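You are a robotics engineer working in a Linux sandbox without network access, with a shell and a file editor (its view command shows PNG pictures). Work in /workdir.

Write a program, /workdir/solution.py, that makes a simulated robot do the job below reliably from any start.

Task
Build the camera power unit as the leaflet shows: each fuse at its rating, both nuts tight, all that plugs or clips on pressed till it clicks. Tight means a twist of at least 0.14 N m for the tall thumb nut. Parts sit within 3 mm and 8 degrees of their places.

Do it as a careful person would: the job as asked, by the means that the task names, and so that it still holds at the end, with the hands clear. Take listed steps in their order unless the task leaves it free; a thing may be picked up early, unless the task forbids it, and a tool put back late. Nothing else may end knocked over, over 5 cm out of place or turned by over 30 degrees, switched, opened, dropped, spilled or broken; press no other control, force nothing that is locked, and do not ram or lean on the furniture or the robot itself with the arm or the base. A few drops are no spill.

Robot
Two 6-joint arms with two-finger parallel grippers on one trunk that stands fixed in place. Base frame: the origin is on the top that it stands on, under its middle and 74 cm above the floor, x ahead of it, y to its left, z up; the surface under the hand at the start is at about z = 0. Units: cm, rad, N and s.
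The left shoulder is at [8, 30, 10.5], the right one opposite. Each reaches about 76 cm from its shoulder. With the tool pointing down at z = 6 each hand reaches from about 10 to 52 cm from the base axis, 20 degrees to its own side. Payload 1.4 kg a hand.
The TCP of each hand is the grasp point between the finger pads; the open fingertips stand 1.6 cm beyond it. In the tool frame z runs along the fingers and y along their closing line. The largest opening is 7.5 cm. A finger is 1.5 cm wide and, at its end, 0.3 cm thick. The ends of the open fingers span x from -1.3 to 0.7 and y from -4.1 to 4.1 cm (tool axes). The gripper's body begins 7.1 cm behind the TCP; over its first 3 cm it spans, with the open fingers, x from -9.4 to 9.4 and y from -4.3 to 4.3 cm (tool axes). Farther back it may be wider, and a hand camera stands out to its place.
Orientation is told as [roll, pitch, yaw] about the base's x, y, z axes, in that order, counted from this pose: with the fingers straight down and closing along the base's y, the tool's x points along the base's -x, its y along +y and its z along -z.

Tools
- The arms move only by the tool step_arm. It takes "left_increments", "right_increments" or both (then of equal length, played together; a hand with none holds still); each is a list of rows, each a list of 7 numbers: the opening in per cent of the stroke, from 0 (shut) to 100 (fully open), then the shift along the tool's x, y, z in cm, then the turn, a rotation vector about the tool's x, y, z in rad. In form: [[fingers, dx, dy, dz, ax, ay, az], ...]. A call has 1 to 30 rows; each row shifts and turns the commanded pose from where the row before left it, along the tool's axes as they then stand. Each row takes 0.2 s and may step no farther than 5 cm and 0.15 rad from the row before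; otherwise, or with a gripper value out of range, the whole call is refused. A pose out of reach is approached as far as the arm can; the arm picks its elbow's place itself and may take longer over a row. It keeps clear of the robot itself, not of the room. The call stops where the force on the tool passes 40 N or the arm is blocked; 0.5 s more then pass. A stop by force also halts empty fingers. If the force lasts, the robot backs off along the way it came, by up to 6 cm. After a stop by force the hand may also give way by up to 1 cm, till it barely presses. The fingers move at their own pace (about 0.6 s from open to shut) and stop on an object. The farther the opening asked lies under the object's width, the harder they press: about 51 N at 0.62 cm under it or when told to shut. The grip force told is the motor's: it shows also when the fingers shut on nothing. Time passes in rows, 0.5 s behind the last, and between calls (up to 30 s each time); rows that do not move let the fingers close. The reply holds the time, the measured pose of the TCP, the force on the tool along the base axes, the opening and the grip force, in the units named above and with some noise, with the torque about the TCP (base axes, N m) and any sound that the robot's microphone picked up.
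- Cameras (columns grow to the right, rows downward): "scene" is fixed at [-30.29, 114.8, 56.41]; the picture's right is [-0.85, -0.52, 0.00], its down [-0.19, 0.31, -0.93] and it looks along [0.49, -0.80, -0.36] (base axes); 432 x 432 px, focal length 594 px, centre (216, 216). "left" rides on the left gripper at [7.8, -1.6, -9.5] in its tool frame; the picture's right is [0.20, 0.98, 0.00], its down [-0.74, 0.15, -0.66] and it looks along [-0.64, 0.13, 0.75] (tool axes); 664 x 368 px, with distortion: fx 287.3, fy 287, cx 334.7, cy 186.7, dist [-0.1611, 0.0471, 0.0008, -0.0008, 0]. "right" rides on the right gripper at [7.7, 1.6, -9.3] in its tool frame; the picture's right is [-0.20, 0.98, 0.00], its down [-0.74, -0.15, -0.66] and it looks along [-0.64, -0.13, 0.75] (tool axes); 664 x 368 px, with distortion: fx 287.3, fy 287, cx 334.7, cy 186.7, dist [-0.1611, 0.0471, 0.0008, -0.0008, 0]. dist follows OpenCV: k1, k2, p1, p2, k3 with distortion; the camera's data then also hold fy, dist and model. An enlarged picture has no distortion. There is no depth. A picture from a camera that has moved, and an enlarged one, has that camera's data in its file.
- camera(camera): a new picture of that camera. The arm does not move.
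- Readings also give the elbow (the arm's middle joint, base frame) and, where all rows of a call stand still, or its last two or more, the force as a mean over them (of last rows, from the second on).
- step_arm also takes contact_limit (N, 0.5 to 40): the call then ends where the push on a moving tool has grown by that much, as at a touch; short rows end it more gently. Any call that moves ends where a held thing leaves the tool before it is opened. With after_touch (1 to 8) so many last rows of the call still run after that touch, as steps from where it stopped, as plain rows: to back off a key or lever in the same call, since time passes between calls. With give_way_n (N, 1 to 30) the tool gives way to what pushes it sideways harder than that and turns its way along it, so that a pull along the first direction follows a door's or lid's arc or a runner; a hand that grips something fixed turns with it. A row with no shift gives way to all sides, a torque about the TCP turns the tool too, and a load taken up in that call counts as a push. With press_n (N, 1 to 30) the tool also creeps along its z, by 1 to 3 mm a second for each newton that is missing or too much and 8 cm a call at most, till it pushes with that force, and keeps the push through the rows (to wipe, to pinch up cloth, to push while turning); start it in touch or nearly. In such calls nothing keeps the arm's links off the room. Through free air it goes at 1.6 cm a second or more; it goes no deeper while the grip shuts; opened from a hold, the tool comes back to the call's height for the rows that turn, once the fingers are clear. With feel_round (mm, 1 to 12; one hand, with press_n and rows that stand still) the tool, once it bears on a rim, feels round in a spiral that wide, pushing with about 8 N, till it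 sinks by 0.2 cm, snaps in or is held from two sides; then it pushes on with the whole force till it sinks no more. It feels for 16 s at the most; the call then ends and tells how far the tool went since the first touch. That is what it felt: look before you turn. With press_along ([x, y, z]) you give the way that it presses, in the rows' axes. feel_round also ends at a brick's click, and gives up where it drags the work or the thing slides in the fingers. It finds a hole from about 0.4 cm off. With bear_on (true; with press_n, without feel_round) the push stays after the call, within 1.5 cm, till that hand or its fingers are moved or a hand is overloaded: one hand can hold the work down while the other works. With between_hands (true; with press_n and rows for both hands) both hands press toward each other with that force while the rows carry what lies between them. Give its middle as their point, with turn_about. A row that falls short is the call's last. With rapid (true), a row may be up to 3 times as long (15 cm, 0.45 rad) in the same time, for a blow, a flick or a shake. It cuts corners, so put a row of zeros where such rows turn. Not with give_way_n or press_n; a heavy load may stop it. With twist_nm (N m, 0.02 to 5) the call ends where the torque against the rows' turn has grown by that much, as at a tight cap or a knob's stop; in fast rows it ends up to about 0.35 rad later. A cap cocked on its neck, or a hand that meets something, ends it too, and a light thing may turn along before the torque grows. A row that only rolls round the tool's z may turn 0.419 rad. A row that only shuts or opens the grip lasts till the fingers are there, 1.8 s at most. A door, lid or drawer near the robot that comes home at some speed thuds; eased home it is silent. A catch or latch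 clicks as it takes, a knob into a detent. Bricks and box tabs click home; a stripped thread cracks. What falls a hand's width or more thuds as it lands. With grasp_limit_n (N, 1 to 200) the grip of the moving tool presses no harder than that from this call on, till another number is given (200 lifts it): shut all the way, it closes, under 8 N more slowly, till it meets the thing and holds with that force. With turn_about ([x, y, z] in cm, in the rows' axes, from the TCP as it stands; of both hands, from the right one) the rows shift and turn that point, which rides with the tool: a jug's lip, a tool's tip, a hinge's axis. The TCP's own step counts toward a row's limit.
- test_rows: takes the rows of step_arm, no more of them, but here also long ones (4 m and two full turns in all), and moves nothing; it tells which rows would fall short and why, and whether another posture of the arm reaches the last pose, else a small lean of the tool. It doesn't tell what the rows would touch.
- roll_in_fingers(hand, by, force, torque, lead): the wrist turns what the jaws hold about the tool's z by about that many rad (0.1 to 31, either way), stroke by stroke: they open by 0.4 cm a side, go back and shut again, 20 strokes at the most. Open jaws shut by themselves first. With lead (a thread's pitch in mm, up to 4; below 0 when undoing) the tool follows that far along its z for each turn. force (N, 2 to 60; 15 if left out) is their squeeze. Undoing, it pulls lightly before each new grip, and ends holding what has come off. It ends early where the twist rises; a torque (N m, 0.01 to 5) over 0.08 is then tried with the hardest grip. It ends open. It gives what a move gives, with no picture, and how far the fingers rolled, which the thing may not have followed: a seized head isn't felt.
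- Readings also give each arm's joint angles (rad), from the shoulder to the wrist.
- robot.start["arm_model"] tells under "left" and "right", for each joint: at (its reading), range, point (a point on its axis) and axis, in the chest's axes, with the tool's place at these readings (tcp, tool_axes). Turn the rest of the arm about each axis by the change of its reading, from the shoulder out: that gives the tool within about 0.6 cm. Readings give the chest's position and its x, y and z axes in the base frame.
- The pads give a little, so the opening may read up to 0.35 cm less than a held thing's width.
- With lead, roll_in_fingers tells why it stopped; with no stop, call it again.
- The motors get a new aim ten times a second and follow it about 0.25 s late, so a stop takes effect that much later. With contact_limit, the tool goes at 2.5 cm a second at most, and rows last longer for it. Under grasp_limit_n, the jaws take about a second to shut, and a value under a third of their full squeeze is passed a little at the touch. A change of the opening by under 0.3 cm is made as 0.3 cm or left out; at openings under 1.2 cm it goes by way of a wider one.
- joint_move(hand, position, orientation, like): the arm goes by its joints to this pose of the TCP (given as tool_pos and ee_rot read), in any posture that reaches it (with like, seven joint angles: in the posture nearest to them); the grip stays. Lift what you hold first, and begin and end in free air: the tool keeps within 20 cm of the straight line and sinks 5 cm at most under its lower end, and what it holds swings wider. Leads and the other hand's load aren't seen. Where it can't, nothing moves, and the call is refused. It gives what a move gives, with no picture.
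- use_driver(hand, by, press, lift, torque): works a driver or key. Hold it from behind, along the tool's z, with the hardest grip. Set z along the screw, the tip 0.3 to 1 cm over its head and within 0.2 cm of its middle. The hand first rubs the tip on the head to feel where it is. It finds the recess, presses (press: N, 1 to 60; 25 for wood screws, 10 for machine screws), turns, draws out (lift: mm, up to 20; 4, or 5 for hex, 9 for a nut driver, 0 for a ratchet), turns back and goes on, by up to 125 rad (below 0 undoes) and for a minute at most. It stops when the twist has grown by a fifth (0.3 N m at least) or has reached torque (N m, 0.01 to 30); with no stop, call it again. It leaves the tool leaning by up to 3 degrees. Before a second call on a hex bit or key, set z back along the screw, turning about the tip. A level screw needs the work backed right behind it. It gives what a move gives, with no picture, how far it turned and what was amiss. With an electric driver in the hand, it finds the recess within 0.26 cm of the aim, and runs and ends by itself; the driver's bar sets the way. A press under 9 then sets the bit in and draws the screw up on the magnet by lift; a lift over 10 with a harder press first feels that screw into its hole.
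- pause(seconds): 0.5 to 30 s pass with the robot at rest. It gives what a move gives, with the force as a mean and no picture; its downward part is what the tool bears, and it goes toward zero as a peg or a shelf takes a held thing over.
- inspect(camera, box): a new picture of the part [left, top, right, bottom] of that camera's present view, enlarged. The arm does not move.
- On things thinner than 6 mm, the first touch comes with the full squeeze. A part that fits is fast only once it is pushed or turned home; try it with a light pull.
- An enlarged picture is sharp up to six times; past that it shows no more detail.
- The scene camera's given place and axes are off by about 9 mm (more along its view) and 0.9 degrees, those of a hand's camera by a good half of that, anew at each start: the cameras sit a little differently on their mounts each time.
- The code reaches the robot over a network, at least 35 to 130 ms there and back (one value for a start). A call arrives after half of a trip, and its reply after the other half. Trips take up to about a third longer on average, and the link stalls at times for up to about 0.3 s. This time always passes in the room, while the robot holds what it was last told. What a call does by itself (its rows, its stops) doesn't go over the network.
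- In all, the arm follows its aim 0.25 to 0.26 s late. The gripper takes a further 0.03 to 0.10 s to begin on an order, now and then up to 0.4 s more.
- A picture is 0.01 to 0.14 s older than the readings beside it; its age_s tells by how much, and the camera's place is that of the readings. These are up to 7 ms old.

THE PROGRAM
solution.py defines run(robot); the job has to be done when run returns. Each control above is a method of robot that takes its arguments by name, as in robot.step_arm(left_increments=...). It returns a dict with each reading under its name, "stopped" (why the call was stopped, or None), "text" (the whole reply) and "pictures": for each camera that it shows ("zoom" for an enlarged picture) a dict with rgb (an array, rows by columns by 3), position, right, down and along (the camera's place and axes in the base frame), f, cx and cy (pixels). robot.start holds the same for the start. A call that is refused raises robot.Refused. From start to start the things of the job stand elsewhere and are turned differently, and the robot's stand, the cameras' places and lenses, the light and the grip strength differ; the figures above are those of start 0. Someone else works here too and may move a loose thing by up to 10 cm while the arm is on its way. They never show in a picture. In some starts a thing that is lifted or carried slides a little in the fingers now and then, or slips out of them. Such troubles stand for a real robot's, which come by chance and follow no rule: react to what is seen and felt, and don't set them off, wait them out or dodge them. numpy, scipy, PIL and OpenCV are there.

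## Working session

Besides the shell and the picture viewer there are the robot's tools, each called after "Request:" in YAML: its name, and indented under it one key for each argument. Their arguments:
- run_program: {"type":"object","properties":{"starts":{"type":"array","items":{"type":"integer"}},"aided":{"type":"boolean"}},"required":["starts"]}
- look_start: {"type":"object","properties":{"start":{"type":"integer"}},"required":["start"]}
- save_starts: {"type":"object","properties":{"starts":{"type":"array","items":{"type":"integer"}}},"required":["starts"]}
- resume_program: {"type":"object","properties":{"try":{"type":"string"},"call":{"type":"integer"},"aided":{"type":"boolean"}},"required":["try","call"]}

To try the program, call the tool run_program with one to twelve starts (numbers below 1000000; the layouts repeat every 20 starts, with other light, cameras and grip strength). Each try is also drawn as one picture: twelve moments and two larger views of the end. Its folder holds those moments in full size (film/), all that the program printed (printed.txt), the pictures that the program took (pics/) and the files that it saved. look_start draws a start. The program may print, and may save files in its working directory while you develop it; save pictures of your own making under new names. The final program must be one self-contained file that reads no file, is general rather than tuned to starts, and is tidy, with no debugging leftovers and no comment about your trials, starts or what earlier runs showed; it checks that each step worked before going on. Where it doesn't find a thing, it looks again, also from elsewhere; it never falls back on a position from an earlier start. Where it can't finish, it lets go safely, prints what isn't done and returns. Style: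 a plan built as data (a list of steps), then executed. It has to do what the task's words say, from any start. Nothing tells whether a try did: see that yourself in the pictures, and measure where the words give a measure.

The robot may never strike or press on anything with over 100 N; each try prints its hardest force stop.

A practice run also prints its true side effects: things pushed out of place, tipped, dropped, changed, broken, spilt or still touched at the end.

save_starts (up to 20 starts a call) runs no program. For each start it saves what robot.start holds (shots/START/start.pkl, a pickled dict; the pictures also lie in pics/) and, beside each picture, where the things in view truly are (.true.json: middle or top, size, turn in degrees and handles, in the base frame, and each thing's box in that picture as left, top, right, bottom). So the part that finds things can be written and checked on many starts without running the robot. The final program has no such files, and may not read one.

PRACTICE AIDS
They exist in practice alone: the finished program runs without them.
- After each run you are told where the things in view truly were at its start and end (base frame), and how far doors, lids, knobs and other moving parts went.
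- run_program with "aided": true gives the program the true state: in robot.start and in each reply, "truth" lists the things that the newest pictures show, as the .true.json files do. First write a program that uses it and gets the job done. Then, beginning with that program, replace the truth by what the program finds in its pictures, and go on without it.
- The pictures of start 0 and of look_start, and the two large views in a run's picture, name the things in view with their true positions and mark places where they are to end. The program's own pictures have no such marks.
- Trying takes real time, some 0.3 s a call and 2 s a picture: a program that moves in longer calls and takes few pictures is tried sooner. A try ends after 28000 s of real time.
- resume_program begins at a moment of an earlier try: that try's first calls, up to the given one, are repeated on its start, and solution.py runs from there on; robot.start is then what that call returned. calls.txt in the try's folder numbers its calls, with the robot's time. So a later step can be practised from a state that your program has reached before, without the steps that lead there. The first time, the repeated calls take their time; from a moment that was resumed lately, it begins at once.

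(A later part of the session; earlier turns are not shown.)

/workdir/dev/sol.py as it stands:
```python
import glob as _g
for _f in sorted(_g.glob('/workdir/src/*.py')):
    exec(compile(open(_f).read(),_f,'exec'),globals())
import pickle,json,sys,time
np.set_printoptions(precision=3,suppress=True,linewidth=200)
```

```bash
cd /workdir; for s in 8 12; do echo "=== $s"; sed -n '/===== thumb nut/,$p' runs/018_start$s/log.txt | grep -v anchor | cut -c1-200 | head -70; done
```

```text
=== 8
[ 155 327] ===== thumb nut call 108
[ 156 330] examine thumb nut [(1.76), (1.2), (1.09)] [(1.23), (0.92), (0.79)] 0.44 0.0
[ 156 351] plan thumb nut ((8.56), ['left', 'left'])
[ 177 364] sight thumb nut 0.21 278 [-0.1 -0.16 0.06] [-0. -0. -0.04]
[ 177 364] PRINT thumb nut: it does not lie where it was seen
[ 178 367] examine thumb nut [(1.75), (1.0), (0.8)] [(1.22), (0.7), (0.57)] 0.52 0.0
[ 178 386] plan thumb nut ((8.53), ['left', 'left'])
[ 194 397] sight thumb nut 0.18 287 [-0.01 -0.12 -0.02] [ 0.02 -0.01 0.01]
[ 194 397] PRINT thumb nut: it does not lie where it was seen
[ 196 400] examine thumb nut [(1.74), (1.06), (0.85)] [(1.27), (0.84), (0.58)] 0.43 0.0
[ 196 420] plan thumb nut ((8.54), ['left', 'left'])
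[ 213 432] sight thumb nut 0.19 278 [ 0.03 0.07 -0.04] [ 0.01 -0.02 0. ]
[ 213 432] PRINT thumb nut: it does not lie where it was seen
[ 215 436] examine thumb nut [(1.74), (1.13), (0.95)] [(1.25), (0.78), (0.73)] 0.47 0.0
[ 215 449] plan thumb nut ((8.54), ['left', 'left'])
[ 229 459] sight thumb nut 0.19 276 [ 0.02 -0.02 -0.05] [ 0.01 -0.02 -0.01]
[ 229 459] PRINT thumb nut: it does not lie where it was seen
[ 231 462] examine thumb nut [(1.77), (1.13), (0.99)] [(1.23), (0.83), (0.64)] 0.41 0.0
[ 231 474] plan thumb nut ((8.53), ['left', 'left'])
[ 244 483] sight thumb nut 0.19 278 [ 0.01 0.03 -0.04] [ 0.01 -0.02 0. ]
[ 244 483] PRINT thumb nut: it does not lie where it was seen
[ 246 486] examine thumb nut [(1.74), (1.02), (0.93)] [(1.23), (0.76), (0.65)] 0.46 0.0
[ 246 500] plan thumb nut ((8.53), ['left', 'left'])
[ 259 509] sight thumb nut 0.22 275 [-0.08 -0.07 0.09] [0. 0.01 0.01]
[ 259 509] PRINT thumb nut: it does not lie where it was seen
[ 261 512] examine thumb nut [(1.68), (1.16), (0.91)] [(1.18), (0.79), (0.61)] 0.39 0.0
[ 261 524] plan thumb nut ((8.54), ['left', 'left'])
[ 275 533] sight thumb nut 0.19 280 [-0. -0.01 -0.06] [ 0.01 -0.02 -0.01]
[ 275 533] PRINT thumb nut: it does not lie where it was seen
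[ 278 536] examine thumb nut [(1.71), (1.13), (0.94)] [(1.3), (0.88), (0.75)] 0.42 0.0
[ 278 551] plan thumb nut ((8.53), ['left', 'left'])
[ 294 561] sight thumb nut 0.2 277 [ 0.02 0.05 -0.08] [ 0.02 -0.02 0.01]
[ 294 561] PRINT thumb nut: it does not lie where it was seen
[ 296 564] examine thumb nut [(1.76), (1.01), (0.93)] [(1.22), (0.67), (0.58)] 0.55 0.0
[ 296 580] plan thumb nut ((8.53), ['left', 'left'])
[ 313 591] sight thumb nut 0.18 283 [-0.01 -0.03 0.02] [ 0.02 -0.01 0. ]
[ 313 591] PRINT thumb nut: it does not lie where it was seen
[ 313 591] FAILED thumb nut limit
[ 313 591] ===== thumb nut call 171
[ 315 596] examine thumb nut [(1.46), (1.33), (1.02)] [(1.14), (1.12), (0.71)] 0.02 0.0
[ 319 600] examine thumb nut [(1.58), (1.26), (0.91)] [(1.12), (0.71), (0.7), (0.44)] 0.41 0.0
[ 319 615] plan thumb nut False
[ 319 615] PRINT thumb nut: no way was found to grip the thumb nut and bring it to its place
[ 319 629] plan thumb nut False
[ 319 629] PRINT thumb nut: no way was found to grip the thumb nut and bring it to its place
[ 319 643] plan thumb nut False
[ 319 643] PRINT thumb nut: no way was found to grip the thumb nut and bring it to its place
[ 319 658] plan thumb nut False
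[ 319 658] PRINT thumb nut: no way was found to grip the thumb nut and bring it to its place
[ 319 671] plan thumb nut False
[ 319 671] PRINT thumb nut: no way was found to grip the thumb nut and bring it to its place
[ 319 688] plan thumb nut False
[ 319 688] PRINT thumb nut: no way was found to grip the thumb nut and bring it to its place
[ 319 700] plan thumb nut False
[ 319 700] PRINT thumb nut: no way was found to grip the thumb nut and bring it to its place
[ 319 710] plan thumb nut False
[ 319 710] PRINT thumb nut: no way was found to grip the thumb nut and bring it to its place
[ 319 720] plan thumb nut False
[ 319 720] PRINT thumb nut: no way was found to grip the thumb nut and bring it to its place
[ 319 732] plan thumb nut False
[ 319 732] PRINT thumb nut: no way was found to grip the thumb nut and bring it to its place
[ 319 732] FAILED thumb nut the thumb nut could not be brought to its place
=== 12
[ 176 240] ===== thumb nut call 119
[ 178 244] examine thumb nut [(1.73), (0.93), (0.92)] [(1.34), (0.78), (0.69)] 0.56 0.0
[ 178 247] plan thumb nut ((2.8), ['left'])
[ 186 253] sight thumb nut 0.16 318 [0.01 0.02 0.11] [-0. 0. -0.04]
[ 186 253] PRINT thumb nut: it does not lie where it was seen
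[ 188 257] examine thumb nut [(1.46), (0.99), (0.77)] [(1.01), (0.77)] 0.24 0.0
[ 188 259] plan thumb nut ((2.8), ['left'])
[ 194 264] sight thumb nut 0.15 325 [ 0. -0.11 0.12] [-0. 0.01 -0. ]
[ 194 264] PRINT thumb nut: it does not lie where it was seen
[ 196 267] examine thumb nut [(1.46), (0.89), (0.84)] [(0.98), (0.6), (0.57)] 0.38 0.0
[ 196 269] plan thumb nut ((2.8), ['left'])
[ 202 274] sight thumb nut 0.15 327 [ 0.04 -0.04 0.07] [ 0. 0. -0.]
[ 202 274] PRINT thumb nut: it does not lie where it was seen
[ 203 277] examine thumb nut [(1.66), (1.21), (1.02)] [(1.1), (0.9), (0.67)] 0.21 0.0
[ 203 280] plan thumb nut ((2.8), ['left'])
[ 208 285] sight thumb nut 0.16 287 [-0.02 0.01 -0.06] [ 0.01 -0.01 0. ]
[ 208 285] PRINT thumb nut: it does not lie where it was seen
[ 210 287] examine thumb nut [(1.62), (1.06), (0.89)] [(1.08), (0.75)] 0.33 0.0
[ 210 290] plan thumb nut ((2.8), ['left'])
[ 216 295] sight thumb nut 0.16 328 [0.02 0.01 0.09] [0. 0. 0.]
[ 216 295] PRINT thumb nut: it does not lie where it was seen
[ 218 297] examine thumb nut [(1.75), (1.01), (1.0)] [(1.16), (0.7), (0.66)] 0.46 0.0
[ 218 300] plan thumb nut ((2.8), ['left'])
[ 222 305] sight thumb nut 0.15 311 [-0.01 -0.02 -0.02] [ 0. -0.01 0. ]
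[ 222 305] PRINT thumb nut: it does not lie where it was seen
[ 224 308] examine thumb nut [(1.24), (0.61), (0.5)] [(0.85), (0.42), (0.41)] 0.43 0.0
[ 228 313] examine thumb nut [(1.41), (0.95), (0.79)] [(0.97), (0.48), (0.3), (0.25)] 0.49 0.0
[ 228 316] plan thumb nut ((2.8), ['left'])
[ 234 321] sight thumb nut 0.15 321 [0.05 0.07 0.09] [ 0. 0. -0.02]
[ 234 321] PRINT thumb nut: it does not lie where it was seen
[ 236 325] examine thumb nut [(1.75), (1.0), (0.99)] [(1.16), (0.66), (0.66)] 0.5 0.0
[ 236 327] plan thumb nut ((2.8), ['left'])
[ 240 332] sight thumb nut 0.14 325 [ 0.01 -0.02 0.12] [-0. 0. -0.02]
[ 240 332] PRINT thumb nut: it does not lie where it was seen
[ 242 335] examine thumb nut [(1.11), (0.91), (0.5)] [(0.86), (0.66), (0.41)] 0.21 0.0
[ 246 339] examine thumb nut [(1.66), (0.99), (0.8)] [(1.04), (0.54), (0.37), (0.29)] 0.5 0.0
[ 246 344] plan thumb nut ((2.8), ['left'])
[ 253 350] sight thumb nut 0.16 320 [-0.05 0.11 0.1 ] [ 0. 0. -0.03]
[ 253 350] PRINT thumb nut: it does not lie where it was seen
[ 255 354] examine thumb nut [(1.65), (1.4), (1.05)] [(1.04), (0.97), (0.68)] 0.07 0.0
[ 259 359] examine thumb nut [(1.75), (1.18), (1.0)] [(1.14), (0.74), (0.63), (0.4)] 0.4 0.0
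[ 259 363] plan thumb nut ((2.8), ['left'])
[ 267 369] sight thumb nut 0.15 282 [-0.06 -0.02 -0. ] [ 0. -0.01 -0. ]
[ 267 369] PRINT thumb nut: it does not lie where it was seen
[ 267 369] FAILED thumb nut the thumb nut could not be brought to its place
[ 267 369] ===== thumb nut call 198
[ 269 373] examine thumb nut [(1.02), (0.62), (0.37)] [(0.81), (0.52), (0.31)] 0.3 0.0
[ 272 378] examine thumb nut [(1.69), (1.21), (1.02)] [(1.0), (0.6), (0.4), (0.37)] 0.41 0.0
[ 272 382] plan thumb nut ((3.17), ['left'])
[ 279 387] sight thumb nut 0.22 321 [0.02 0.06 0.08] [-0. 0. -0.03]
[ 279 387] PRINT thumb nut: it does not lie where it was seen
[ 280 390] examine thumb nut [(1.59), (1.06), (1.02)] [(1.26), (0.85), (0.74)] 0.41 0.0
[ 280 392] plan thumb nut ((3.33), ['left'])
[ 291 400] sight thumb nut 0.06 296 [0.08 0.39 0.28] [ 0.01 -0.06 0.1 ]
[ 291 400] PRINT thumb nut: it does not lie where it was seen
[ 293 403] examine thumb nut [(1.31), (0.93), (0.87)] [(1.0), (0.78), (0.61)] 0.22 0.0
[ 293 419] plan thumb nut ((6.43), ['left', 'left'])
[ 312 432] sight thumb nut 0.3 265 [0.5 0.06 0.57] [ 0.03 -0.11 -0.01]
[ 316 435] at part [ 0.07 0.07 -0.12 -0.01 0. -0. ] [2.1, -0.1, 1.3]
[ 316 436] gripped 2.05 2.166 51.3
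[ 317 438] in hand thumb nut 0.22 174 [0.06 0.08 0.19] [-0.01 0.01 -0.01] gap 2.05
[ 327 451] in hand thumb nut 0.19 173 [ 0. 0.03 -0.03] [-0.01 -0.01 -0.01] gap 2.05
[ 327 451] line up 0.37 484 [ 0.01 -0.03 -0.06] miss [0.02 0.14 1.83] [ 0.01 -0. -0. ]
[ 329 453] in hand thumb nut 0.17 173 [-0. 0.02 -0.03] [-0. -0.02 -0. ] gap 2.05
[ 329 454] line up 0.36 489 [ 0. 0.01 -0.02] miss [-0.06 0.16 1.43] [-0. 0. 0.]
[ 330 455] in hand thumb nut 0.18 173 [ 0. 0.02 -0.03] [-0.01 -0.01 -0.01] gap 2.05
[ 330 455] line up 0.36 492 [-0. -0.04 -0.03] miss [-0.09 0.16 1.25] [-0. 0. 0.]
[ 331 457] in hand thumb nut 0.18 173 [ 0.01 0.02 -0.03] [-0.01 -0.01 -0.01] gap 2.05
[ 331 457] line up 0.35 482 [-0.04 -0.04 0.01] miss [0.01 0.17 1.16] [-0. -0. 0.]
[ 332 460] bear 0.31 0 0.0 -> [-0.19 0.07 0.48 0.01 0.01 0. ] [0.8, 0.2, 1.1]
```

```bash
cd /workdir; cat src/d_vision.py src/d_vision2.py
```

```text
# ======================================================================== fitting models to pictures

SEARCH = 14


class View:
    """A picture without distortion, and the pose of its camera."""

    def __init__(self, picture, at, balance=(1, 1, 1)):
        rgb = picture["rgb"].astype(np.float32)
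        self.f, self.centre = picture["f"], np.array([picture["cx"], picture["cy"]]) - 0.5
        self.size = np.array(rgb.shape[1::-1])
        self.valid = np.ones(rgb.shape[:2], np.uint8)
        if "dist" in picture:
            self.valid[:5] = 0
            lens = np.array([[self.f, 0, self.centre[0]], [0, picture["fy"], self.centre[1]], [0, 0, 1]])
            self.size, self.centre = self.size + (200, 110), self.centre + (100, 55)
            ideal = np.array([[self.f, 0, self.centre[0]], [0, self.f, self.centre[1]], [0, 0, 1]])
            maps = cv2.initUndistortRectifyMap(lens, np.array(picture["dist"], float), None, ideal,
                                               tuple(map(int, self.size)), cv2.CV_32FC1)
            rgb = cv2.remap(rgb, *maps, cv2.INTER_CUBIC, borderMode=cv2.BORDER_REPLICATE)
            self.valid = cv2.remap(self.valid, *maps, cv2.INTER_NEAREST)
        self.rgb, self.at, self.own, self.oddities = np.maximum(rgb, 0) * np.float32(balance), at, [], None
        self.valid = cv2.erode(self.valid, np.ones((7, 7), np.uint8), borderValue=0)

    @property
    def eye(self):
        return self.at[:3, 3]

    def moved(self, by):
        self.at, self.own = by @ self.at, [(body, by @ at) for body, at in self.own]
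        return self

    def project(self, points):
        p = apply(inv(self.at), points)
        return p[..., :2] / np.maximum(p[..., 2:], 1e-3) * self.f + self.centre

    def rays(self, pixels):
        p = (np.asarray(pixels, float) - self.centre) / self.f
        return unit(np.concatenate([p, np.ones_like(p[..., :1])], -1)) @ self.at[:3, :3].T

    def on_level(self, pixels, z):
        rays = self.rays(pixels)
        return self.eye + rays * ((z - self.eye[2]) / np.minimum(rays[..., 2:], -1e-3))

    def holds(self, pixels):
        u, v = np.clip(np.rint(pixels), 0, self.size - 1).astype(int).T
        return self.valid[v, u].T > 0

    def colours(self, pixels, blur=0.0):
        image = cv2.GaussianBlur(self.rgb, (0, 0), blur) if blur else self.rgb
        p = np.float32(pixels)
        if p.ndim == 2:
            return self.colours(p[:, None], blur)[:, 0]
        return cv2.remap(image, p[..., 0], p[..., 1], cv2.INTER_LINEAR, borderMode=cv2.BORDER_REPLICATE)


def shaded(colour, normal):
    return colour * (0.54 + 0.46 * np.clip(normal[:, 2:], -0.4, 1))


def likeness(seen, expected):
    """How well a colour in the picture agrees with the model's, from 0 to 1."""
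    a, b = seen.sum(-1, keepdims=True) + 45, expected.sum(-1, keepdims=True) + 45
    hue = (((seen + 15) / a - (expected + 15) / b) ** 2).sum(-1)
    return np.exp(-hue / (2 * 0.11 ** 2) - np.log(a / b)[..., 0] ** 2 / (2 * 0.6 ** 2))


class Edges:
    """Points on the edges of a body that a view should show, with the colours on their two sides."""

    def __init__(self, view, body, at, scene, count):
        eye = apply(inv(at), view.eye)
        facing = body.sides[..., :3] @ eye + body.sides[..., 3] > 0
        outline = facing[:, 0] != facing[:, 1]
        edge = np.flatnonzero(outline | (facing[:, 0] & (body.bend < 0.85)))
        a, b = body.ends[edge, 0], body.ends[edge, 1]
        length = np.linalg.norm(b - a, axis=1)
        pixel = norm(np.clip(eye, body.low, body.high) - eye) / view.f
        self.finest = float(np.clip(0.016 / pixel, 1, 3))
        for _ in range(2):
            run = np.cumsum(length)
            marks = np.arange(1.5 * pixel, run[-1], max(3 * pixel, run[-1] / (30 * count)))
            k = np.searchsorted(run, marks)
            share = 1 - (run[k] - marks) / length[k]
            points = a[k] + (b - a)[k] * share[:, None]
            pixels = view.project(apply(at, points))
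            keep = np.flatnonzero(view.holds(pixels))
            if len(keep) == 0:
                break
            length = length * np.isin(np.arange(len(length)), k[keep]) + 1e-9
        keep = keep[::max(1, round(len(keep) / (3 * count)))]
        k, share, points, pixels = k[keep], share[keep], points[keep], pixels[keep]
        along = view.project(apply(at, points + 0.01 * unit(b - a)[k])) - pixels
        across = unit(along) @ [[0, 1], [-1, 0]]
        rays = view.rays(np.vstack([pixels, pixels - 2 * across, pixels + 2 * across]))
        reach, normal, colour, which = (x.reshape(3, len(k), *x.shape[1:])
                                        for x in cast([(body, at), *scene], view.eye, rays))
        distance = np.linalg.norm(points - eye, axis=1)
        reach = np.minimum(reach, 1e3)
        sides = np.stack([shaded(colour[1], normal[1]), shaded(colour[2], normal[2])], 1)
        differ = (np.abs(colour[1] - colour[2]).sum(1) > 20) | ((normal[1] * normal[2]).sum(1) < 0.85)
        covered = ((which[1:] > 0) & (reach[1:] < distance - 0.3)).any(0)
        keep = (reach[0] > distance - 0.03) & differ & ~covered & (which[1:] == 0).any(0)
        self.view, self.edge, self.share = view, edge[k][keep], share[keep]
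        corner = body.sides[self.edge, :, :3].sum(1)
        bulge = unit(np.cross((b - a)[k], points - eye)[keep])
        bulge = np.where(outline[self.edge, None], bulge * np.sign((bulge * corner).sum(1, keepdims=True)), unit(corner))
        self.points = points[keep] + body.rounding[self.edge, None] * (bulge - corner / (1 + body.bend[self.edge, None]))
        self.pixels, self.across = view.project(apply(at, self.points)), across[keep]
        self.sides, self.known = sides[keep], (which[1:] >= 0).T[keep]
        local = inv(view.at) @ at
        p = apply(local, self.points)
        self.gradient = np.c_[self.across, -(self.across * p[:, :2]).sum(1) / p[:, 2]] * view.f / p[:, 2:] @ local[:3, :3]
        self.jacobian = np.c_[self.gradient, np.cross(self.points, self.gradient)]

    def search(self, pace):
        """Rate the places across each edge point, pace pixels apart; gives the ratings and the exact places."""
        steps = np.arange(-SEARCH - 2, SEARCH + 3) * pace
        line = self.pixels[:, None] + steps[:, None] * self.across[:, None]
        along = (self.across @ [[0, 1], [-1, 0]])[:, None] * pace
        seen = self.view.colours(np.vstack([line - along, line, line + along]), 0.5 * pace)
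        seen = seen.reshape(3, len(line), len(steps), 3).mean(0)
        slope = np.linalg.norm(seen[:, 2:] - seen[:, :-2], axis=2)
        before, after = seen[:, :-4], seen[:, 4:]
        low, mid, high = slope[:, :-2], slope[:, 1:-1], slope[:, 2:]
        contrast = mid / (30 + np.linalg.norm(before + after, axis=2) / 2)
        rating = (mid >= low) * (mid > high) * contrast ** 2 / (contrast ** 2 + 0.07 ** 2)
        for side, colour in enumerate((before, after)):
            rating *= np.where(self.known[:, side, None], 0.05 + 0.95 * likeness(colour, self.sides[:, side, None]), 0.8)
        change = self.sides[:, 1] - self.sides[:, 0]
        sure = self.known.all(1) & (np.linalg.norm(change, axis=1) > 0.2 * np.linalg.norm(self.sides, axis=2).max(1))
        agree = (unit(after - before) * unit(change)[:, None]).sum(2)
        rating *= np.where(sure[:, None], np.clip(0.55 + 0.6 * agree, 0.05, 1), 0.8)
        rating *= self.view.holds(line[:, 2:-2])
        exact = np.clip((high - low) / np.maximum(2 * (2 * mid - low - high), 1e-6), -0.5, 0.5)
        return rating, (steps[2:-2] + exact * pace)


class Fit:
    """A pose found in pictures: how well it is supported (0 to 1), by how many points, and its covariance."""

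    def __init__(self, at, support=0.0, count=0, spread=None):
        self.at, self.support, self.count, self.spread = at, support, count, spread


def best_step(jacobian, rating, pace, spread, offset):
    """Search the steps that the spread allows for the one that lays most edge points on edges."""
    thin = slice(None, None, max(1, len(rating) // 200))
    jacobian, rating = jacobian[thin] / pace[thin, None], rating[thin].astype(np.float32)
    mean, cov, information = -offset, spread, np.linalg.inv(spread)
    rows = np.arange(len(rating))[:, None]
    for width in (1.6, 1.3, 1.0, 0.8):
        kernel = np.exp(-np.arange(-4, 5) ** 2 / (2 * width ** 2))
        padded = np.pad(rating, ((0, 0), (5, 5)))
        soft = np.max([np.roll(padded, k - 4, 1) * w for k, w in enumerate(kernel)], 0)
        steps = mean + RANDOM.standard_normal((900, 6)) @ np.linalg.cholesky(cov).T
        steps[0] = mean
        place = np.clip(np.rint(jacobian @ steps.T) + SEARCH + 5, 0, soft.shape[1] - 1).astype(int)
        merit = soft[rows, place].mean(0) - 0.003 * (((steps + offset) @ information) * (steps + offset)).sum(1)
        best = steps[np.argsort(-merit)[:40]]
        mean, cov = best[:4].mean(0), np.cov(best.T) * 0.7 + cov * 0.02
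    return mean


def fit(views, body, at, spread, scene=(), count=300):
    """Refine the pose of a body until its edges lie on those in the views; spread is the covariance of at."""
    first, information, cov, result = at, np.linalg.inv(spread), spread, Fit(at)
    for attempt in range(5):
        groups = [g for g in (Edges(v, body, at, [*scene, *v.own], count) for v in views) if len(g.points) > 5]
        if not groups:
            return Fit(first)
        paces = [np.clip(2.5 * np.sqrt(((g.jacobian @ cov) * g.jacobian).sum(1).mean()) / SEARCH, g.finest, 8) for g in groups]
        rating, place = (np.vstack(x) for x in zip(*(g.search(p) for g, p in zip(groups, paces))))
        jacobian = np.vstack([g.jacobian for g in groups])
        pace = np.concatenate([np.full(len(g.points), p) for g, p in zip(groups, paces)])
        offset = step_between(first, at)
        step = best_step(jacobian, rating, pace, spread, offset) if attempt == 0 else np.zeros(6)
        for width in (2.0, 1.5, 1.2, 0.9, 0.7, 0.6):
            miss = place - (jacobian @ step)[:, None]
            near = rating * np.exp(-miss ** 2 / (2 * (width * pace[:, None]) ** 2))
            total = near.sum(1)
            weight = total / (total + 0.15) / pace ** 2 * min(1, 100 / len(pace))
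            normal = (jacobian.T * weight) @ jacobian + information
            pull = jacobian.T @ (weight * (near * miss).sum(1) / (total + 1e-9))
            step = step + np.linalg.solve(normal, pull - information @ (offset + step))
        at, cov = nudged(at, step), np.linalg.inv(normal) * 9
        support = (rating * np.exp(-miss ** 2 / (2 * pace[:, None] ** 2))).max(1).mean()
        result = Fit(at, support, len(pace), cov / 9)
        if paces == [g.finest for g in groups] and np.abs(jacobian @ step / pace).mean() < 0.7:
            break
    return result


def spread_of(at, along, about, centre=(0, 0, 0), axes=np.eye(3)):
    """Covariance of a pose that is unsure by so much along the given axes and about a point of the body."""
    turn = at[:3, :3].T @ axes
    m = np.zeros((6, 6))
    m[:3, :3], m[3:, 3:] = turn * along, turn * about
    m[:3, 3:] = np.cross(centre, m[3:, 3:].T).T
    return m @ m.T
# ======================================================================== recognising a part in pictures

SIGHTLINES = spiral(200)


def paint_likeness(seen, paint):
    """How well a colour in the picture agrees with a paint in light or shade, from 0 to 1."""
    a, b = seen.sum(-1, keepdims=True) + 30, paint.sum(-1, keepdims=True) + 30
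    hue = (((seen + 10) / a - (paint + 10) / b) ** 2).sum(-1)
    light = np.log(a / b)[..., 0]
    return np.exp(-hue / (2 * 0.09 ** 2) - np.maximum(np.maximum(light - 0.05, -light - 0.7), 0) ** 2 / (2 * 0.25 ** 2))


class Looks:
    """For each sightline: points spread over the faces of a body that show, and points on its edges that show."""

    FACES, EDGES = 60, 60

    def __init__(self, body):
        self.paints = np.unique([p.colour for p in body.pieces], axis=0)
        order = np.arange(6 * self.FACES * 4)
        disc = np.sqrt((order + 0.5) / len(order))[:, None] * np.c_[np.cos(GOLDEN * order), np.sin(GOLDEN * order)]
        faces, paint, area, edges, along = [], [], [], [], []
        for line in SIGHTLINES:
            away = 14 + 2 * body.radius
            view = View({"rgb": np.zeros((600, 600, 1)), "f": 280 * away / body.radius / 1.1, "cx": 300, "cy": 300},
                        pose(turn_onto(Z, -line), body.middle + away * line), 1)
            rays = view.rays(300 + 280 * disc)
            reach, _, colour = body.cast(view.eye, rays)
            hit = np.flatnonzero(np.isfinite(reach))
            area.append(len(hit) / len(order) * math.pi * (1.1 * body.radius) ** 2)
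            hit = hit[np.linspace(0, len(hit) - 1, self.FACES).astype(int)]
            faces.append(view.eye + rays[hit] * reach[hit, None])
            paint.append(np.abs(colour[hit, None] - self.paints).sum(2).argmin(1))
            shown = Edges(view, body, EYE, [], self.EDGES)
            some = np.linspace(0, len(shown.points) - 1, self.EDGES).astype(int)
            edges.append(shown.points[some])
            along.append(unit(np.diff(body.ends[shown.edge[some]], axis=1)[:, 0]))
        self.paint, self.area, self.along = np.array(paint), np.array(area), np.array(along, np.float32)
        self.points = np.float32(np.concatenate([faces, edges], 1) - body.middle)
        self.area /= self.area.mean()


looks = functools.lru_cache(None)(Looks)


class Clues:
    """A small picture centred on a place, as maps of what speaks for each paint and for edges of each direction."""

    SIZE, BINS = 160, 12

    def __init__(self, view, body, place, reach, scene):
        self.looks, self.eye = looks(body), view.eye
        self.turn = view.at[:3, :3] @ turn_onto(Z, unit(apply(inv(view.at), place)))
        self.scale = self.SIZE / 2 / (1.1 * body.radius + reach)
        self.f = self.scale * norm(place - view.eye)
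        grid = np.stack(np.meshgrid(*[np.arange(self.SIZE) - self.SIZE / 2] * 2), -1) / self.f
        rays = unit(np.dstack([grid, np.ones(grid.shape[:2])])) @ self.turn.T
        pixels = view.project(view.eye + rays)
        seen = view.colours(pixels, max(0.45 * view.f / self.f, 0.4))
        distance, _, behind, which = (x.reshape(*seen.shape[:2], *x.shape[1:])
                                      for x in cast([*scene, *view.own], view.eye, rays.reshape(-1, 3)))
        hidden = (distance < norm(place - view.eye) - body.radius - reach) | ~view.holds(pixels.reshape(-1, 2)).reshape(which.shape)
        usual = paint_likeness(seen, behind) * (which >= 0)
        usual = cv2.dilate(usual, np.ones((3, 3)))
        self.paints = np.float32([np.where(hidden, 0, 1.3 * paint_likeness(seen, p) * (1 - 0.77 * usual) - 0.3)
                                  for p in self.looks.paints])
        level = cv2.GaussianBlur(np.linalg.norm(seen, axis=2), (0, 0), 1) + 30
        dx, dy = (cv2.Sobel(seen, -1, *d) / (4 * level[..., None]) for d in ((1, 0), (0, 1)))
        a, b = (dx * dx - dy * dy).sum(2), 2 * (dx * dy).sum(2)
        strength, heading = np.hypot(a, b), np.arctan2(b, a)
        strength = strength / (strength + 0.09 ** 2) * (cv2.dilate(np.uint8(hidden), np.ones((5, 5))) == 0)
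        self.edges = np.float32([strength * np.exp(4 * (np.cos(heading - 2 * math.pi * k / self.BINS) - 1))
                                 for k in range(self.BINS)])

    def soften(self, slack):
        """Make the maps forgive a pose that is off by about slack cm."""
        width = max(slack * self.scale, 0.7)
        disc = cv2.getStructuringElement(cv2.MORPH_ELLIPSE, (2 * int(width) + 1,) * 2)
        edges = [cv2.GaussianBlur(cv2.dilate(e, disc), (0, 0), 0.6 * width) for e in self.edges]
        usual = cv2.GaussianBlur(np.mean(edges, 0), (0, 0), 2 * width)
        self.maps = np.float32([*(e - 0.7 * usual for e in edges),
                                *(cv2.GaussianBlur(p, (0, 0), 0.5 * width) for p in self.paints)]).ravel()

    def pixels(self, local):
        return local[..., :2] / local[..., 2:] * np.float32(self.f)

    def rate(self, turns, middles):
        """The merit of each turn of the body with each of the places given for its middle."""
        middles = np.float32((middles - self.eye) @ self.turn)
        turns, anchor = np.float32(self.turn.T @ turns), middles.mean(1, keepdims=True)
        line = ((-anchor @ turns)[:, 0] @ np.float32(SIGHTLINES.T)).argmax(1)
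        back, faces = turns.transpose(0, 2, 1), self.looks.FACES
        local = self.looks.points[line] @ back + anchor
        along = self.looks.along[line] @ back
        along = along[..., :2] - local[:, faces:, :2] * (along[..., 2:] / local[:, faces:, 2:])
        bins = np.rint(np.arctan2(along[..., 0], -along[..., 1]) * (self.BINS / math.pi)).astype(int) % self.BINS
        spots = self.pixels(local) + self.SIZE / 2
        shifts = np.rint(self.pixels(middles) - self.pixels(anchor)).astype(np.int32) @ np.int32([1, self.SIZE])
        index = np.clip(np.rint(spots), 0, self.SIZE - 1).astype(np.int32) @ np.int32([1, self.SIZE])
        index += np.c_[self.BINS + self.looks.paint[line], bins] * self.SIZE ** 2
        found = self.maps.take(index[:, None] + shifts[..., None], mode="clip")
        size = self.looks.area[line, None]
        return found[..., :faces].mean(2) * size + 1.6 * found[..., faces:].mean(2) * size ** 0.3


def improve(clues, body, at, along, about, rounds=3):
    """Try poses about at, closer and closer; gives the best merit and its pose."""
    turn, middle, cov = at[:3, :3], apply(at, body.middle), np.diag(np.r_[[along] * 3, [about] * 3] ** 2)
    for _ in range(rounds):
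        steps = RANDOM.standard_normal((250, 6)) @ np.linalg.cholesky(cov).T
        steps[0] = 0
        turns = Rotation.from_rotvec(steps[:, 3:]).as_matrix() @ turn
        merit = np.mean([c.rate(turns, middle + steps[:, None, :3])[:, 0] for c in clues], 0)
        best = steps[np.argsort(-merit)[:16]]
        step, cov = best[:4].mean(0), 0.8 * np.cov(best.T) + 0.1 * cov
        turn, middle = rot(step[3:]) @ turn, middle + step[:3]
    return merit.max(), pose(turn, middle) @ shift(-body.middle)


def guesses(clues, body, turns, place, reach, relief, seeds=(), alike=EYE[None]):
    """The likeliest different poses of a body that lies within reach of a place, each with its merit."""
    slack = 0.05 + 0.06 * body.radius
    line = np.arange(-int(reach / slack / 2), int(reach / slack / 2) + 1) * 2 * slack
    offsets = np.array([(x, y, 0) for x in line for y in line if math.hypot(x, y) <= reach + slack]) + place * (1, 1, 0)
    for c in clues:
        c.soften(slack)
    skin, found = body.outline(body.radius / 2.5) - body.middle, []
    for some in np.array_split(turns, len(turns) * len(offsets) // 20000 + 1):
        points = skin @ some.transpose(0, 2, 1)
        points = np.take_along_axis(points, np.argsort(points[..., 2:], 1)[:, :24], 1)
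        middles = np.tile(offsets, (len(some), 1, 1))
        middles[..., 2] = (relief.height(points[:, None] + offsets[:, None]) - points[:, None, :, 2]).max(2)
        merit = np.mean([c.rate(some, middles) for c in clues], 0)
        found += [(m.max(), pose(turn, at[m.argmax()])) for m, turn, at in zip(merit, some, middles)]
    found = [(merit, at @ shift(-body.middle)) for merit, at in distinct(found, alike, 20)] + [(0, at) for at in seeds]
    for keep, share in ((8, 1.0), (8, 0.4)):
        for c in clues:
            c.soften(slack * share * 0.7)
        found = distinct([improve(clues, body, at, 1.3 * slack * share, 0.12 * share) for _, at in found], alike, keep)
    return found


def distinct(found, alike, count):
    """The best of these (merit, pose) whose poses are clearly turned against each other."""
    chosen, turns = [], np.zeros((0, 9))
    for merit, at in sorted(found, key=lambda f: -f[0]):
        if len(chosen) < count and (turns @ at[:3, :3].ravel() < 2.75).all():
            chosen.append((merit, at))
            turns = np.vstack([turns, (at @ alike)[:, :3, :3].reshape(-1, 9)])
    return chosen
```

```bash
cd /workdir; sed -n '/\[ 332 460\]/,$p' runs/018_start12/log.txt | cut -c1-330 | head -70; cat dev/show.py dev/tools.py; ls runs/018_start12; 
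```

```text
[ 332 460] bear 0.31 0 0.0 -> [-0.19 0.07 0.48 0.01 0.01 0. ] [0.8, 0.2, 1.1]
[ 334 462] bear -0.37 0 0.0 -> [-0.25 0.15 0.09 0.02 0.01 0. ] [0.7, -0.7, 1.2]
[ 334 464] bear 0.09 2 0.0 -> [-0.22 0.13 0.08 0.01 0. 0. ] [-2.1, 0.5, 1.2]
[ 334 465] in hand thumb nut 0.19 173 [-0.01 0.02 -0.03] [-0.01 -0.02 -0.01] gap 2.05
[ 334 465] stands at [-0.17 0.01 0.08 0.01 0. 0.01]
[ 337 469] sight thumb nut 0.0 272 [ 0. 0.03 -0. ] [0. 0. 0.]
[ 337 469] left at [-0.17 -0.02 0.08 0.01 -0. 0.01] seated False
[ 338 471] anchor left 0.32 815 [ 0.02 -0.02 0.02 0. 0. 0. ]
[ 338 472] examine thumb nut [(0.32), (-0.04), (-0.08)] [(0.36), (0.17), (0.03), (-0.08)] 0.19 0.0
[ 342 475] anchor left 0.47 1136 [-0.04 0.03 0.05 0. 0. -0. ]
[ 342 477] examine thumb nut [(0.5), (0.47), (0.46)] [(0.28), (0.19), (-0.02)] 0.1 0.0
[ 344 479] anchor left 0.44 1524 [ 0.02 -0.06 -0.06 -0. 0. 0. ]
[ 344 480] examine thumb nut [(1.59), (1.31), (1.03)] [(1.01), (0.93), (0.61), (0.45)] 0.08 0.0
[ 348 483] anchor left 0.43 865 [ 0.08 -0.08 0.01 0. -0. 0. ]
[ 348 484] examine thumb nut [(1.66), (1.05), (1.0)] [(1.04), (0.69), (0.59), (0.55)] 0.35 0.0
[ 348 494] plan thumb nut ((7.32), ['left', 'left'])
[ 358 501] anchor left 0.56 1011 [ 0.05 0.08 -0.01 -0. -0. -0. ]
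[ 358 502] sight thumb nut 0.16 369 [-0.03 -0.05 -0.14] [-0. -0. 0.01]
[ 358 502] PRINT thumb nut: it does not lie where it was seen
[ 360 503] anchor left 0.58 1224 [-0.03 -0.11 0.03 0. -0. 0. ]
[ 360 504] examine thumb nut [(1.43), (0.8), (0.74)] [(1.1), (0.57), (0.57)] 0.53 0.0
[ 360 515] plan thumb nut ((7.32), ['left', 'left'])
[ 370 521] anchor left 0.57 997 [ 0.05 0.08 0.02 -0. -0. -0. ]
[ 370 522] sight thumb nut 0.15 372 [ 0.01 0.07 -0.09] [ 0. -0. 0.02]
[ 370 522] PRINT thumb nut: it does not lie where it was seen
[ 372 524] anchor left 0.37 334 [-0.03 -0.04 -0.04 0. 0. 0. ]
[ 372 524] examine thumb nut [(1.38), (0.91), (0.8)] [(1.1), (0.69), (0.68)] 0.41 0.0
[ 372 532] plan thumb nut ((7.32), ['left', 'left'])
[ 382 538] anchor left 0.56 975 [ 0.07 0.1 0.05 0. -0. 0. ]
[ 382 539] sight thumb nut 0.15 373 [-0.02 0.03 -0.12] [ 0. -0. 0.02]
[ 382 539] PRINT thumb nut: it does not lie where it was seen
[ 384 541] anchor left 0.32 252 [-0. 0.02 -0. 0. 0. -0. ]
[ 384 542] examine thumb nut [(1.38), (0.89), (0.84)] [(1.11), (0.76), (0.67)] 0.35 0.0
[ 384 552] plan thumb nut ((7.58), ['left', 'left'])
[ 396 560] anchor left 0.56 984 [ 0.03 0.09 -0.01 -0. -0. -0. ]
[ 396 560] sight thumb nut 0.16 372 [ 0.03 -0.06 -0.16] [-0. 0.01 0.01]
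[ 396 560] PRINT thumb nut: it does not lie where it was seen
[ 398 562] anchor left 0.35 284 [ 0.01 0.04 0.03 -0. 0. -0. ]
[ 398 563] examine thumb nut [(1.42), (1.04), (0.93)] [(1.03), (0.79), (0.64)] 0.39 0.0
[ 398 573] plan thumb nut False
[ 398 573] PRINT thumb nut: no way was found to grip the thumb nut and bring it to its place
[ 398 582] plan thumb nut False
[ 398 583] PRINT thumb nut: no way was found to grip the thumb nut and bring it to its place
[ 398 591] plan thumb nut False
[ 398 592] PRINT thumb nut: no way was found to grip the thumb nut and bring it to its place
[ 398 592] FAILED thumb nut the thumb nut could not be brought to its place
from tools import *
run=int(sys.argv[1]);st=sys.argv[2];T=[float(x) for x in sys.argv[3:]]
V,D=loadviews(run,st)
K={p.name:p.body for p in all_parts()}
V=[min(V,key=lambda v:abs(v.time-t)) for t in T]
ims=[]
for v in V:
    im=draw(v,[(K[v.name],v.part_at)]+[(CHASSIS,EYE)]*(v.tag!='examine'),count=1200)
    h,w=im.shape[:2];ims.append(im[:,max(0,w//2-220):w//2+220])
sheet(ims,cols=3,labels=[f'{v.time:.0f} {v.tag} {v.name}' for v in V],scale=0.9)
from sol import *
def campose(c):
    u,_,v=np.linalg.svd(np.c_[c['right'],c['down'],c['along']]);return pose(u@v,c['position'])
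def draw(view,items,scene=(),scale=1,count=1500):
    im=np.clip(view.rgb,0,255).astype('u1')
    im=cv2.resize(im,None,fx=scale,fy=scale,interpolation=cv2.INTER_CUBIC)
    for i,(body,at) in enumerate(items):
        e=Edges(view,body,at,list(scene)+[x for j,x in enumerate(items) if j!=i],count)
        for p in (e.pixels+0.5)*scale-0.5:
            u,v=np.rint(p).astype(int)
            if 0<=v<im.shape[0] and 0<=u<im.shape[1]: im[v,u]=(255,0,255)
            if scale>=2: im[v:v+2,u:u+2]=(255,0,255)
    return im[::-1,::-1].copy()
def sheet(ims,out='/workdir/v/a.png',cols=3,labels=None,scale=1):
    if scale!=1: ims=[cv2.resize(i,None,fx=scale,fy=scale,interpolation=cv2.INTER_AREA) for i in ims]
    h=max(i.shape[0] for i in ims);w=max(i.shape[1] for i in ims)
    W=np.zeros((h*((len(ims)+cols-1)//cols),w*cols,3),'u1')
    for j,i in enumerate(ims):
        y,x=j//cols*h,j%cols*w
        W[y:y+i.shape[0],x:x+i.shape[1]]=i
        if labels: cv2.putText(W,str(labels[j]),(x+3,y+14),0,0.45,(255,255,0))
    cv2.imwrite(out,W[...,::-1])
def calibrate(make,P,obs,free=None,iters=4,prior=0.3,count=700,wide=(2.5,1.5,1,0.7),verbose=True):
    """obs: list of dict(view, at, spread, scene). Joint fit of the model's numbers and the poses."""
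    P=dict(P);P0=dict(P);free=free or list(P)
    for it in range(iters):
        body=make(P)
        dE=[]
        for k in free:
            b2=make({**P,k:P[k]+1e-3})
            dE.append((np.array([(q.corners[a],q.corners[b]) for p,q in zip(body.pieces,b2.pieces) for a,b,_,_ in p.edges])-body.ends)/1e-3)
        dE=np.array(dE);G=[]
        for o in obs:
            f=fit([o['view']],body,o['at'],o['spread'],o.get('scene',()));o['at']=f.at;o['support']=f.support
            o['spread']=spread_of(f.at,0.05,0.005,body.middle)
            e=Edges(o['view'],body,f.at,o.get('scene',()),count)
            if len(e.points)<10 or f.support<0.12: continue
            d=dE[:,e.edge];d=d[:,:,0]*(1-e.share[:,None])+d[:,:,1]*e.share[:,None]
            G.append((o,np.c_[(d*e.gradient).sum(2).T,e.jacobian],*e.search(1)))
        n=len(free);x=np.zeros(n+6*len(G));off=np.array([P[k]-P0[k] for k in free])
        for w in (wide if it<iters-1 else (1,0.7,0.6,0.6)):
          for _ in range(2):
            H=np.zeros((len(x),len(x)));g=np.zeros(len(x));H[:n,:n]=np.eye(n)/prior**2;g[:n]=-(off+x[:n])/prior**2;rs=[]
            for i,(o,Jm,rating,place) in enumerate(G):
                ix=np.r_[:n,n+6*i:n+6*i+6]
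                miss=place-(Jm@x[ix])[:,None];near=rating*np.exp(-miss**2/2/w**2);t=near.sum(1);wt=t/(t+.15)
                r=(near*miss).sum(1)/(t+1e-9)
                H[np.ix_(ix,ix)]+=(Jm.T*wt)@Jm;g[ix]+=Jm.T@(wt*r);rs.append(np.sqrt((wt*r*r).sum()/wt.sum()))
                H[ix[n:],ix[n:]]+=1
            x+=np.linalg.solve(H,g)
        for i,k in enumerate(free): P[k]+=x[i]
        for i,(o,*_) in enumerate(G): o['at']=nudged(o['at'],x[n+6*i:n+6*i+6])
        if verbose: print('iter',it,'rms',np.mean(rs).round(3),'support',np.round([o['support'] for o in obs],2))
    sd=np.sqrt(np.diag(np.linalg.inv(H)))[:n]
    if verbose: print('  '.join(f'{k}={P[k]:.3f}({s*1000:.0f})' for k,s in zip(free,sd)))
    return P
def loadpic(f):
    c=json.load(open(f[:-4]+'.json'));c['rgb']=cv2.imread(f)[...,::-1].copy();return c
def calibrate2(make,P,groups,free=None,iters=4,prior=0.1,count=700,wide=(2.5,1.5,1,0.7),pose_sd=(1,1,1,.2,.2,.2),pace=1):
    """groups: list of dict(at, obs=[dict(view,arg,scene)]); one pose per group; make(P,arg)."""
    P=dict(P);P0=dict(P);free=free or list(P)
    for g in groups: g['at0']=g['at']
    for it in range(iters):
        cache={};G=[];last=it>=iters-2
        for gi,g in enumerate(groups):
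          for o in g['obs']:
            a=o.get('arg')
            if a not in cache:
                body=make(P,a);dE=[]
                for k in free:
                    b2=make({**P,k:P[k]+1e-3},a)
                    dE.append((np.array([(q.corners[i],q.corners[j]) for p,q in zip(body.pieces,b2.pieces) for i,j,_,_ in p.edges])-body.ends)/1e-3)
                cache[a]=body,np.array(dE)
            body,dE=cache[a]
            e=Edges(o['view'],body,g['at'],o.get('scene',()),count)
            if len(e.points)<10: continue
            d=dE[:,e.edge];d=d[:,:,0]*(1-e.share[:,None])+d[:,:,1]*e.share[:,None]
            G.append((gi,np.c_[(d*e.gradient).sum(2).T,e.jacobian],*e.search(1 if last else pace)))
        n=len(free);x=np.zeros(n+6*len(groups));off=np.r_[[P[k]-P0[k] for k in free],np.concatenate([step_between(g['at0'],g['at']) for g in groups])]
        pr=1/np.r_[np.full(n,prior),np.concatenate([g.get('sd',pose_sd) for g in groups])]**2
        for w in (wide if not last else (1.5,1,0.7,0.6)):
          for _ in range(2):
            H=np.diag(pr);gr=-(off+x)*pr;rs=[];su=[]
            for i,Jm,rating,place in G:
                ix=np.r_[:n,n+6*i:n+6*i+6]
                miss=place-(Jm@x[ix])[:,None];near=rating*np.exp(-miss**2/2/w**2);t=near.sum(1);wt=t/(t+.15)/(w/0.6)**2*0.3
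                r=(near*miss).sum(1)/(t+1e-9)
                H[np.ix_(ix,ix)]+=(Jm.T*wt)@Jm;gr[ix]+=Jm.T@(wt*r);rs.append(np.sqrt((wt*r*r).sum()/(wt.sum()+1e-9)));su.append((rating*np.exp(-miss**2/2)).max(1).mean())
            x+=np.linalg.solve(H,gr)
        for i,k in enumerate(free): P[k]+=x[i]
        for i,g in enumerate(groups): g['at']=nudged(g['at'],x[n+6*i:n+6*i+6])
    print('rms',np.mean(rs).round(3),'support',np.round(su,2))
    sd=np.sqrt(np.diag(np.linalg.inv(H)))[:n]
    print('  '.join(f'{k}={P[k]:.3f}({s*1000:.0f})' for k,s in zip(free,sd)))
    return P
class NS:
    def __init__(s,P): s.__dict__.update(P)
def unpack(d):
    v=View.__new__(View);v.own=[];v.__dict__.update(d);v.rgb=d['rgb'].astype(np.float32)/0.8
    v.valid=np.unpackbits(d['valid'])[:v.rgb.shape[0]*v.rgb.shape[1]].reshape(v.rgb.shape[:2]);return v
def loadviews(run,start="*"):
    D=pickle.load(open(glob.glob(f'/workdir/runs/{run:03d}_start{start}/views.pkl')[0],'rb'));return [unpack(d) for d in D['V']],D
import glob
def topdown(v,x0,x1,y0,y1,z,s=30,grid=1):
    xs=np.arange(x1,x0,-1/s);ys=np.arange(y1,y0,-1/s)
    P=np.stack([*np.meshgrid(xs,ys,indexing='ij'),np.full((len(xs),len(ys)),z)],-1)
    px=v.project(P);im=np.clip(v.colours(px)*0.85,0,255).astype('u1').copy()
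    im[v.holds(px.reshape(-1,2)).reshape(im.shape[:2])==0]=0
    for x in np.arange(np.ceil(x0),x1,grid):
        r=min(int((x1-x)*s),im.shape[0]-1);im[r,::4]=(255,255,0);cv2.putText(im,f'{x:g}',(0,r),0,0.35,(255,0,255))
    for y in np.arange(np.ceil(y0),y1,grid):
        c=int((y1-y)*s);im[::4,min(c,im.shape[1]-1)]=(255,255,0);cv2.putText(im,f'{y:g}',(c,im.shape[0]-3),0,0.35,(255,0,255))
    return im
def crop(v,c,r,s=300,im=None):
    p=v.project(c);h=r*v.f/norm(v.eye-c)
    M=np.array([[-s/2/h,0,s/2+p[0]*s/2/h],[0,-s/2/h,s/2+p[1]*s/2/h]])
    return cv2.warpAffine(np.clip(v.rgb*0.9,0,255).astype('u1') if im is None else im,M,(s,s),flags=cv2.INTER_CUBIC)
calls.txt
film
film.png
log.txt
pics
printed.txt
solution.py
views.pkl
```

```bash
cd /workdir/dev; rm -f ../v/*.png; python3 show.py 18 12 178 186 279 291 312 317 331 334 337
```

```text
(no output)
```

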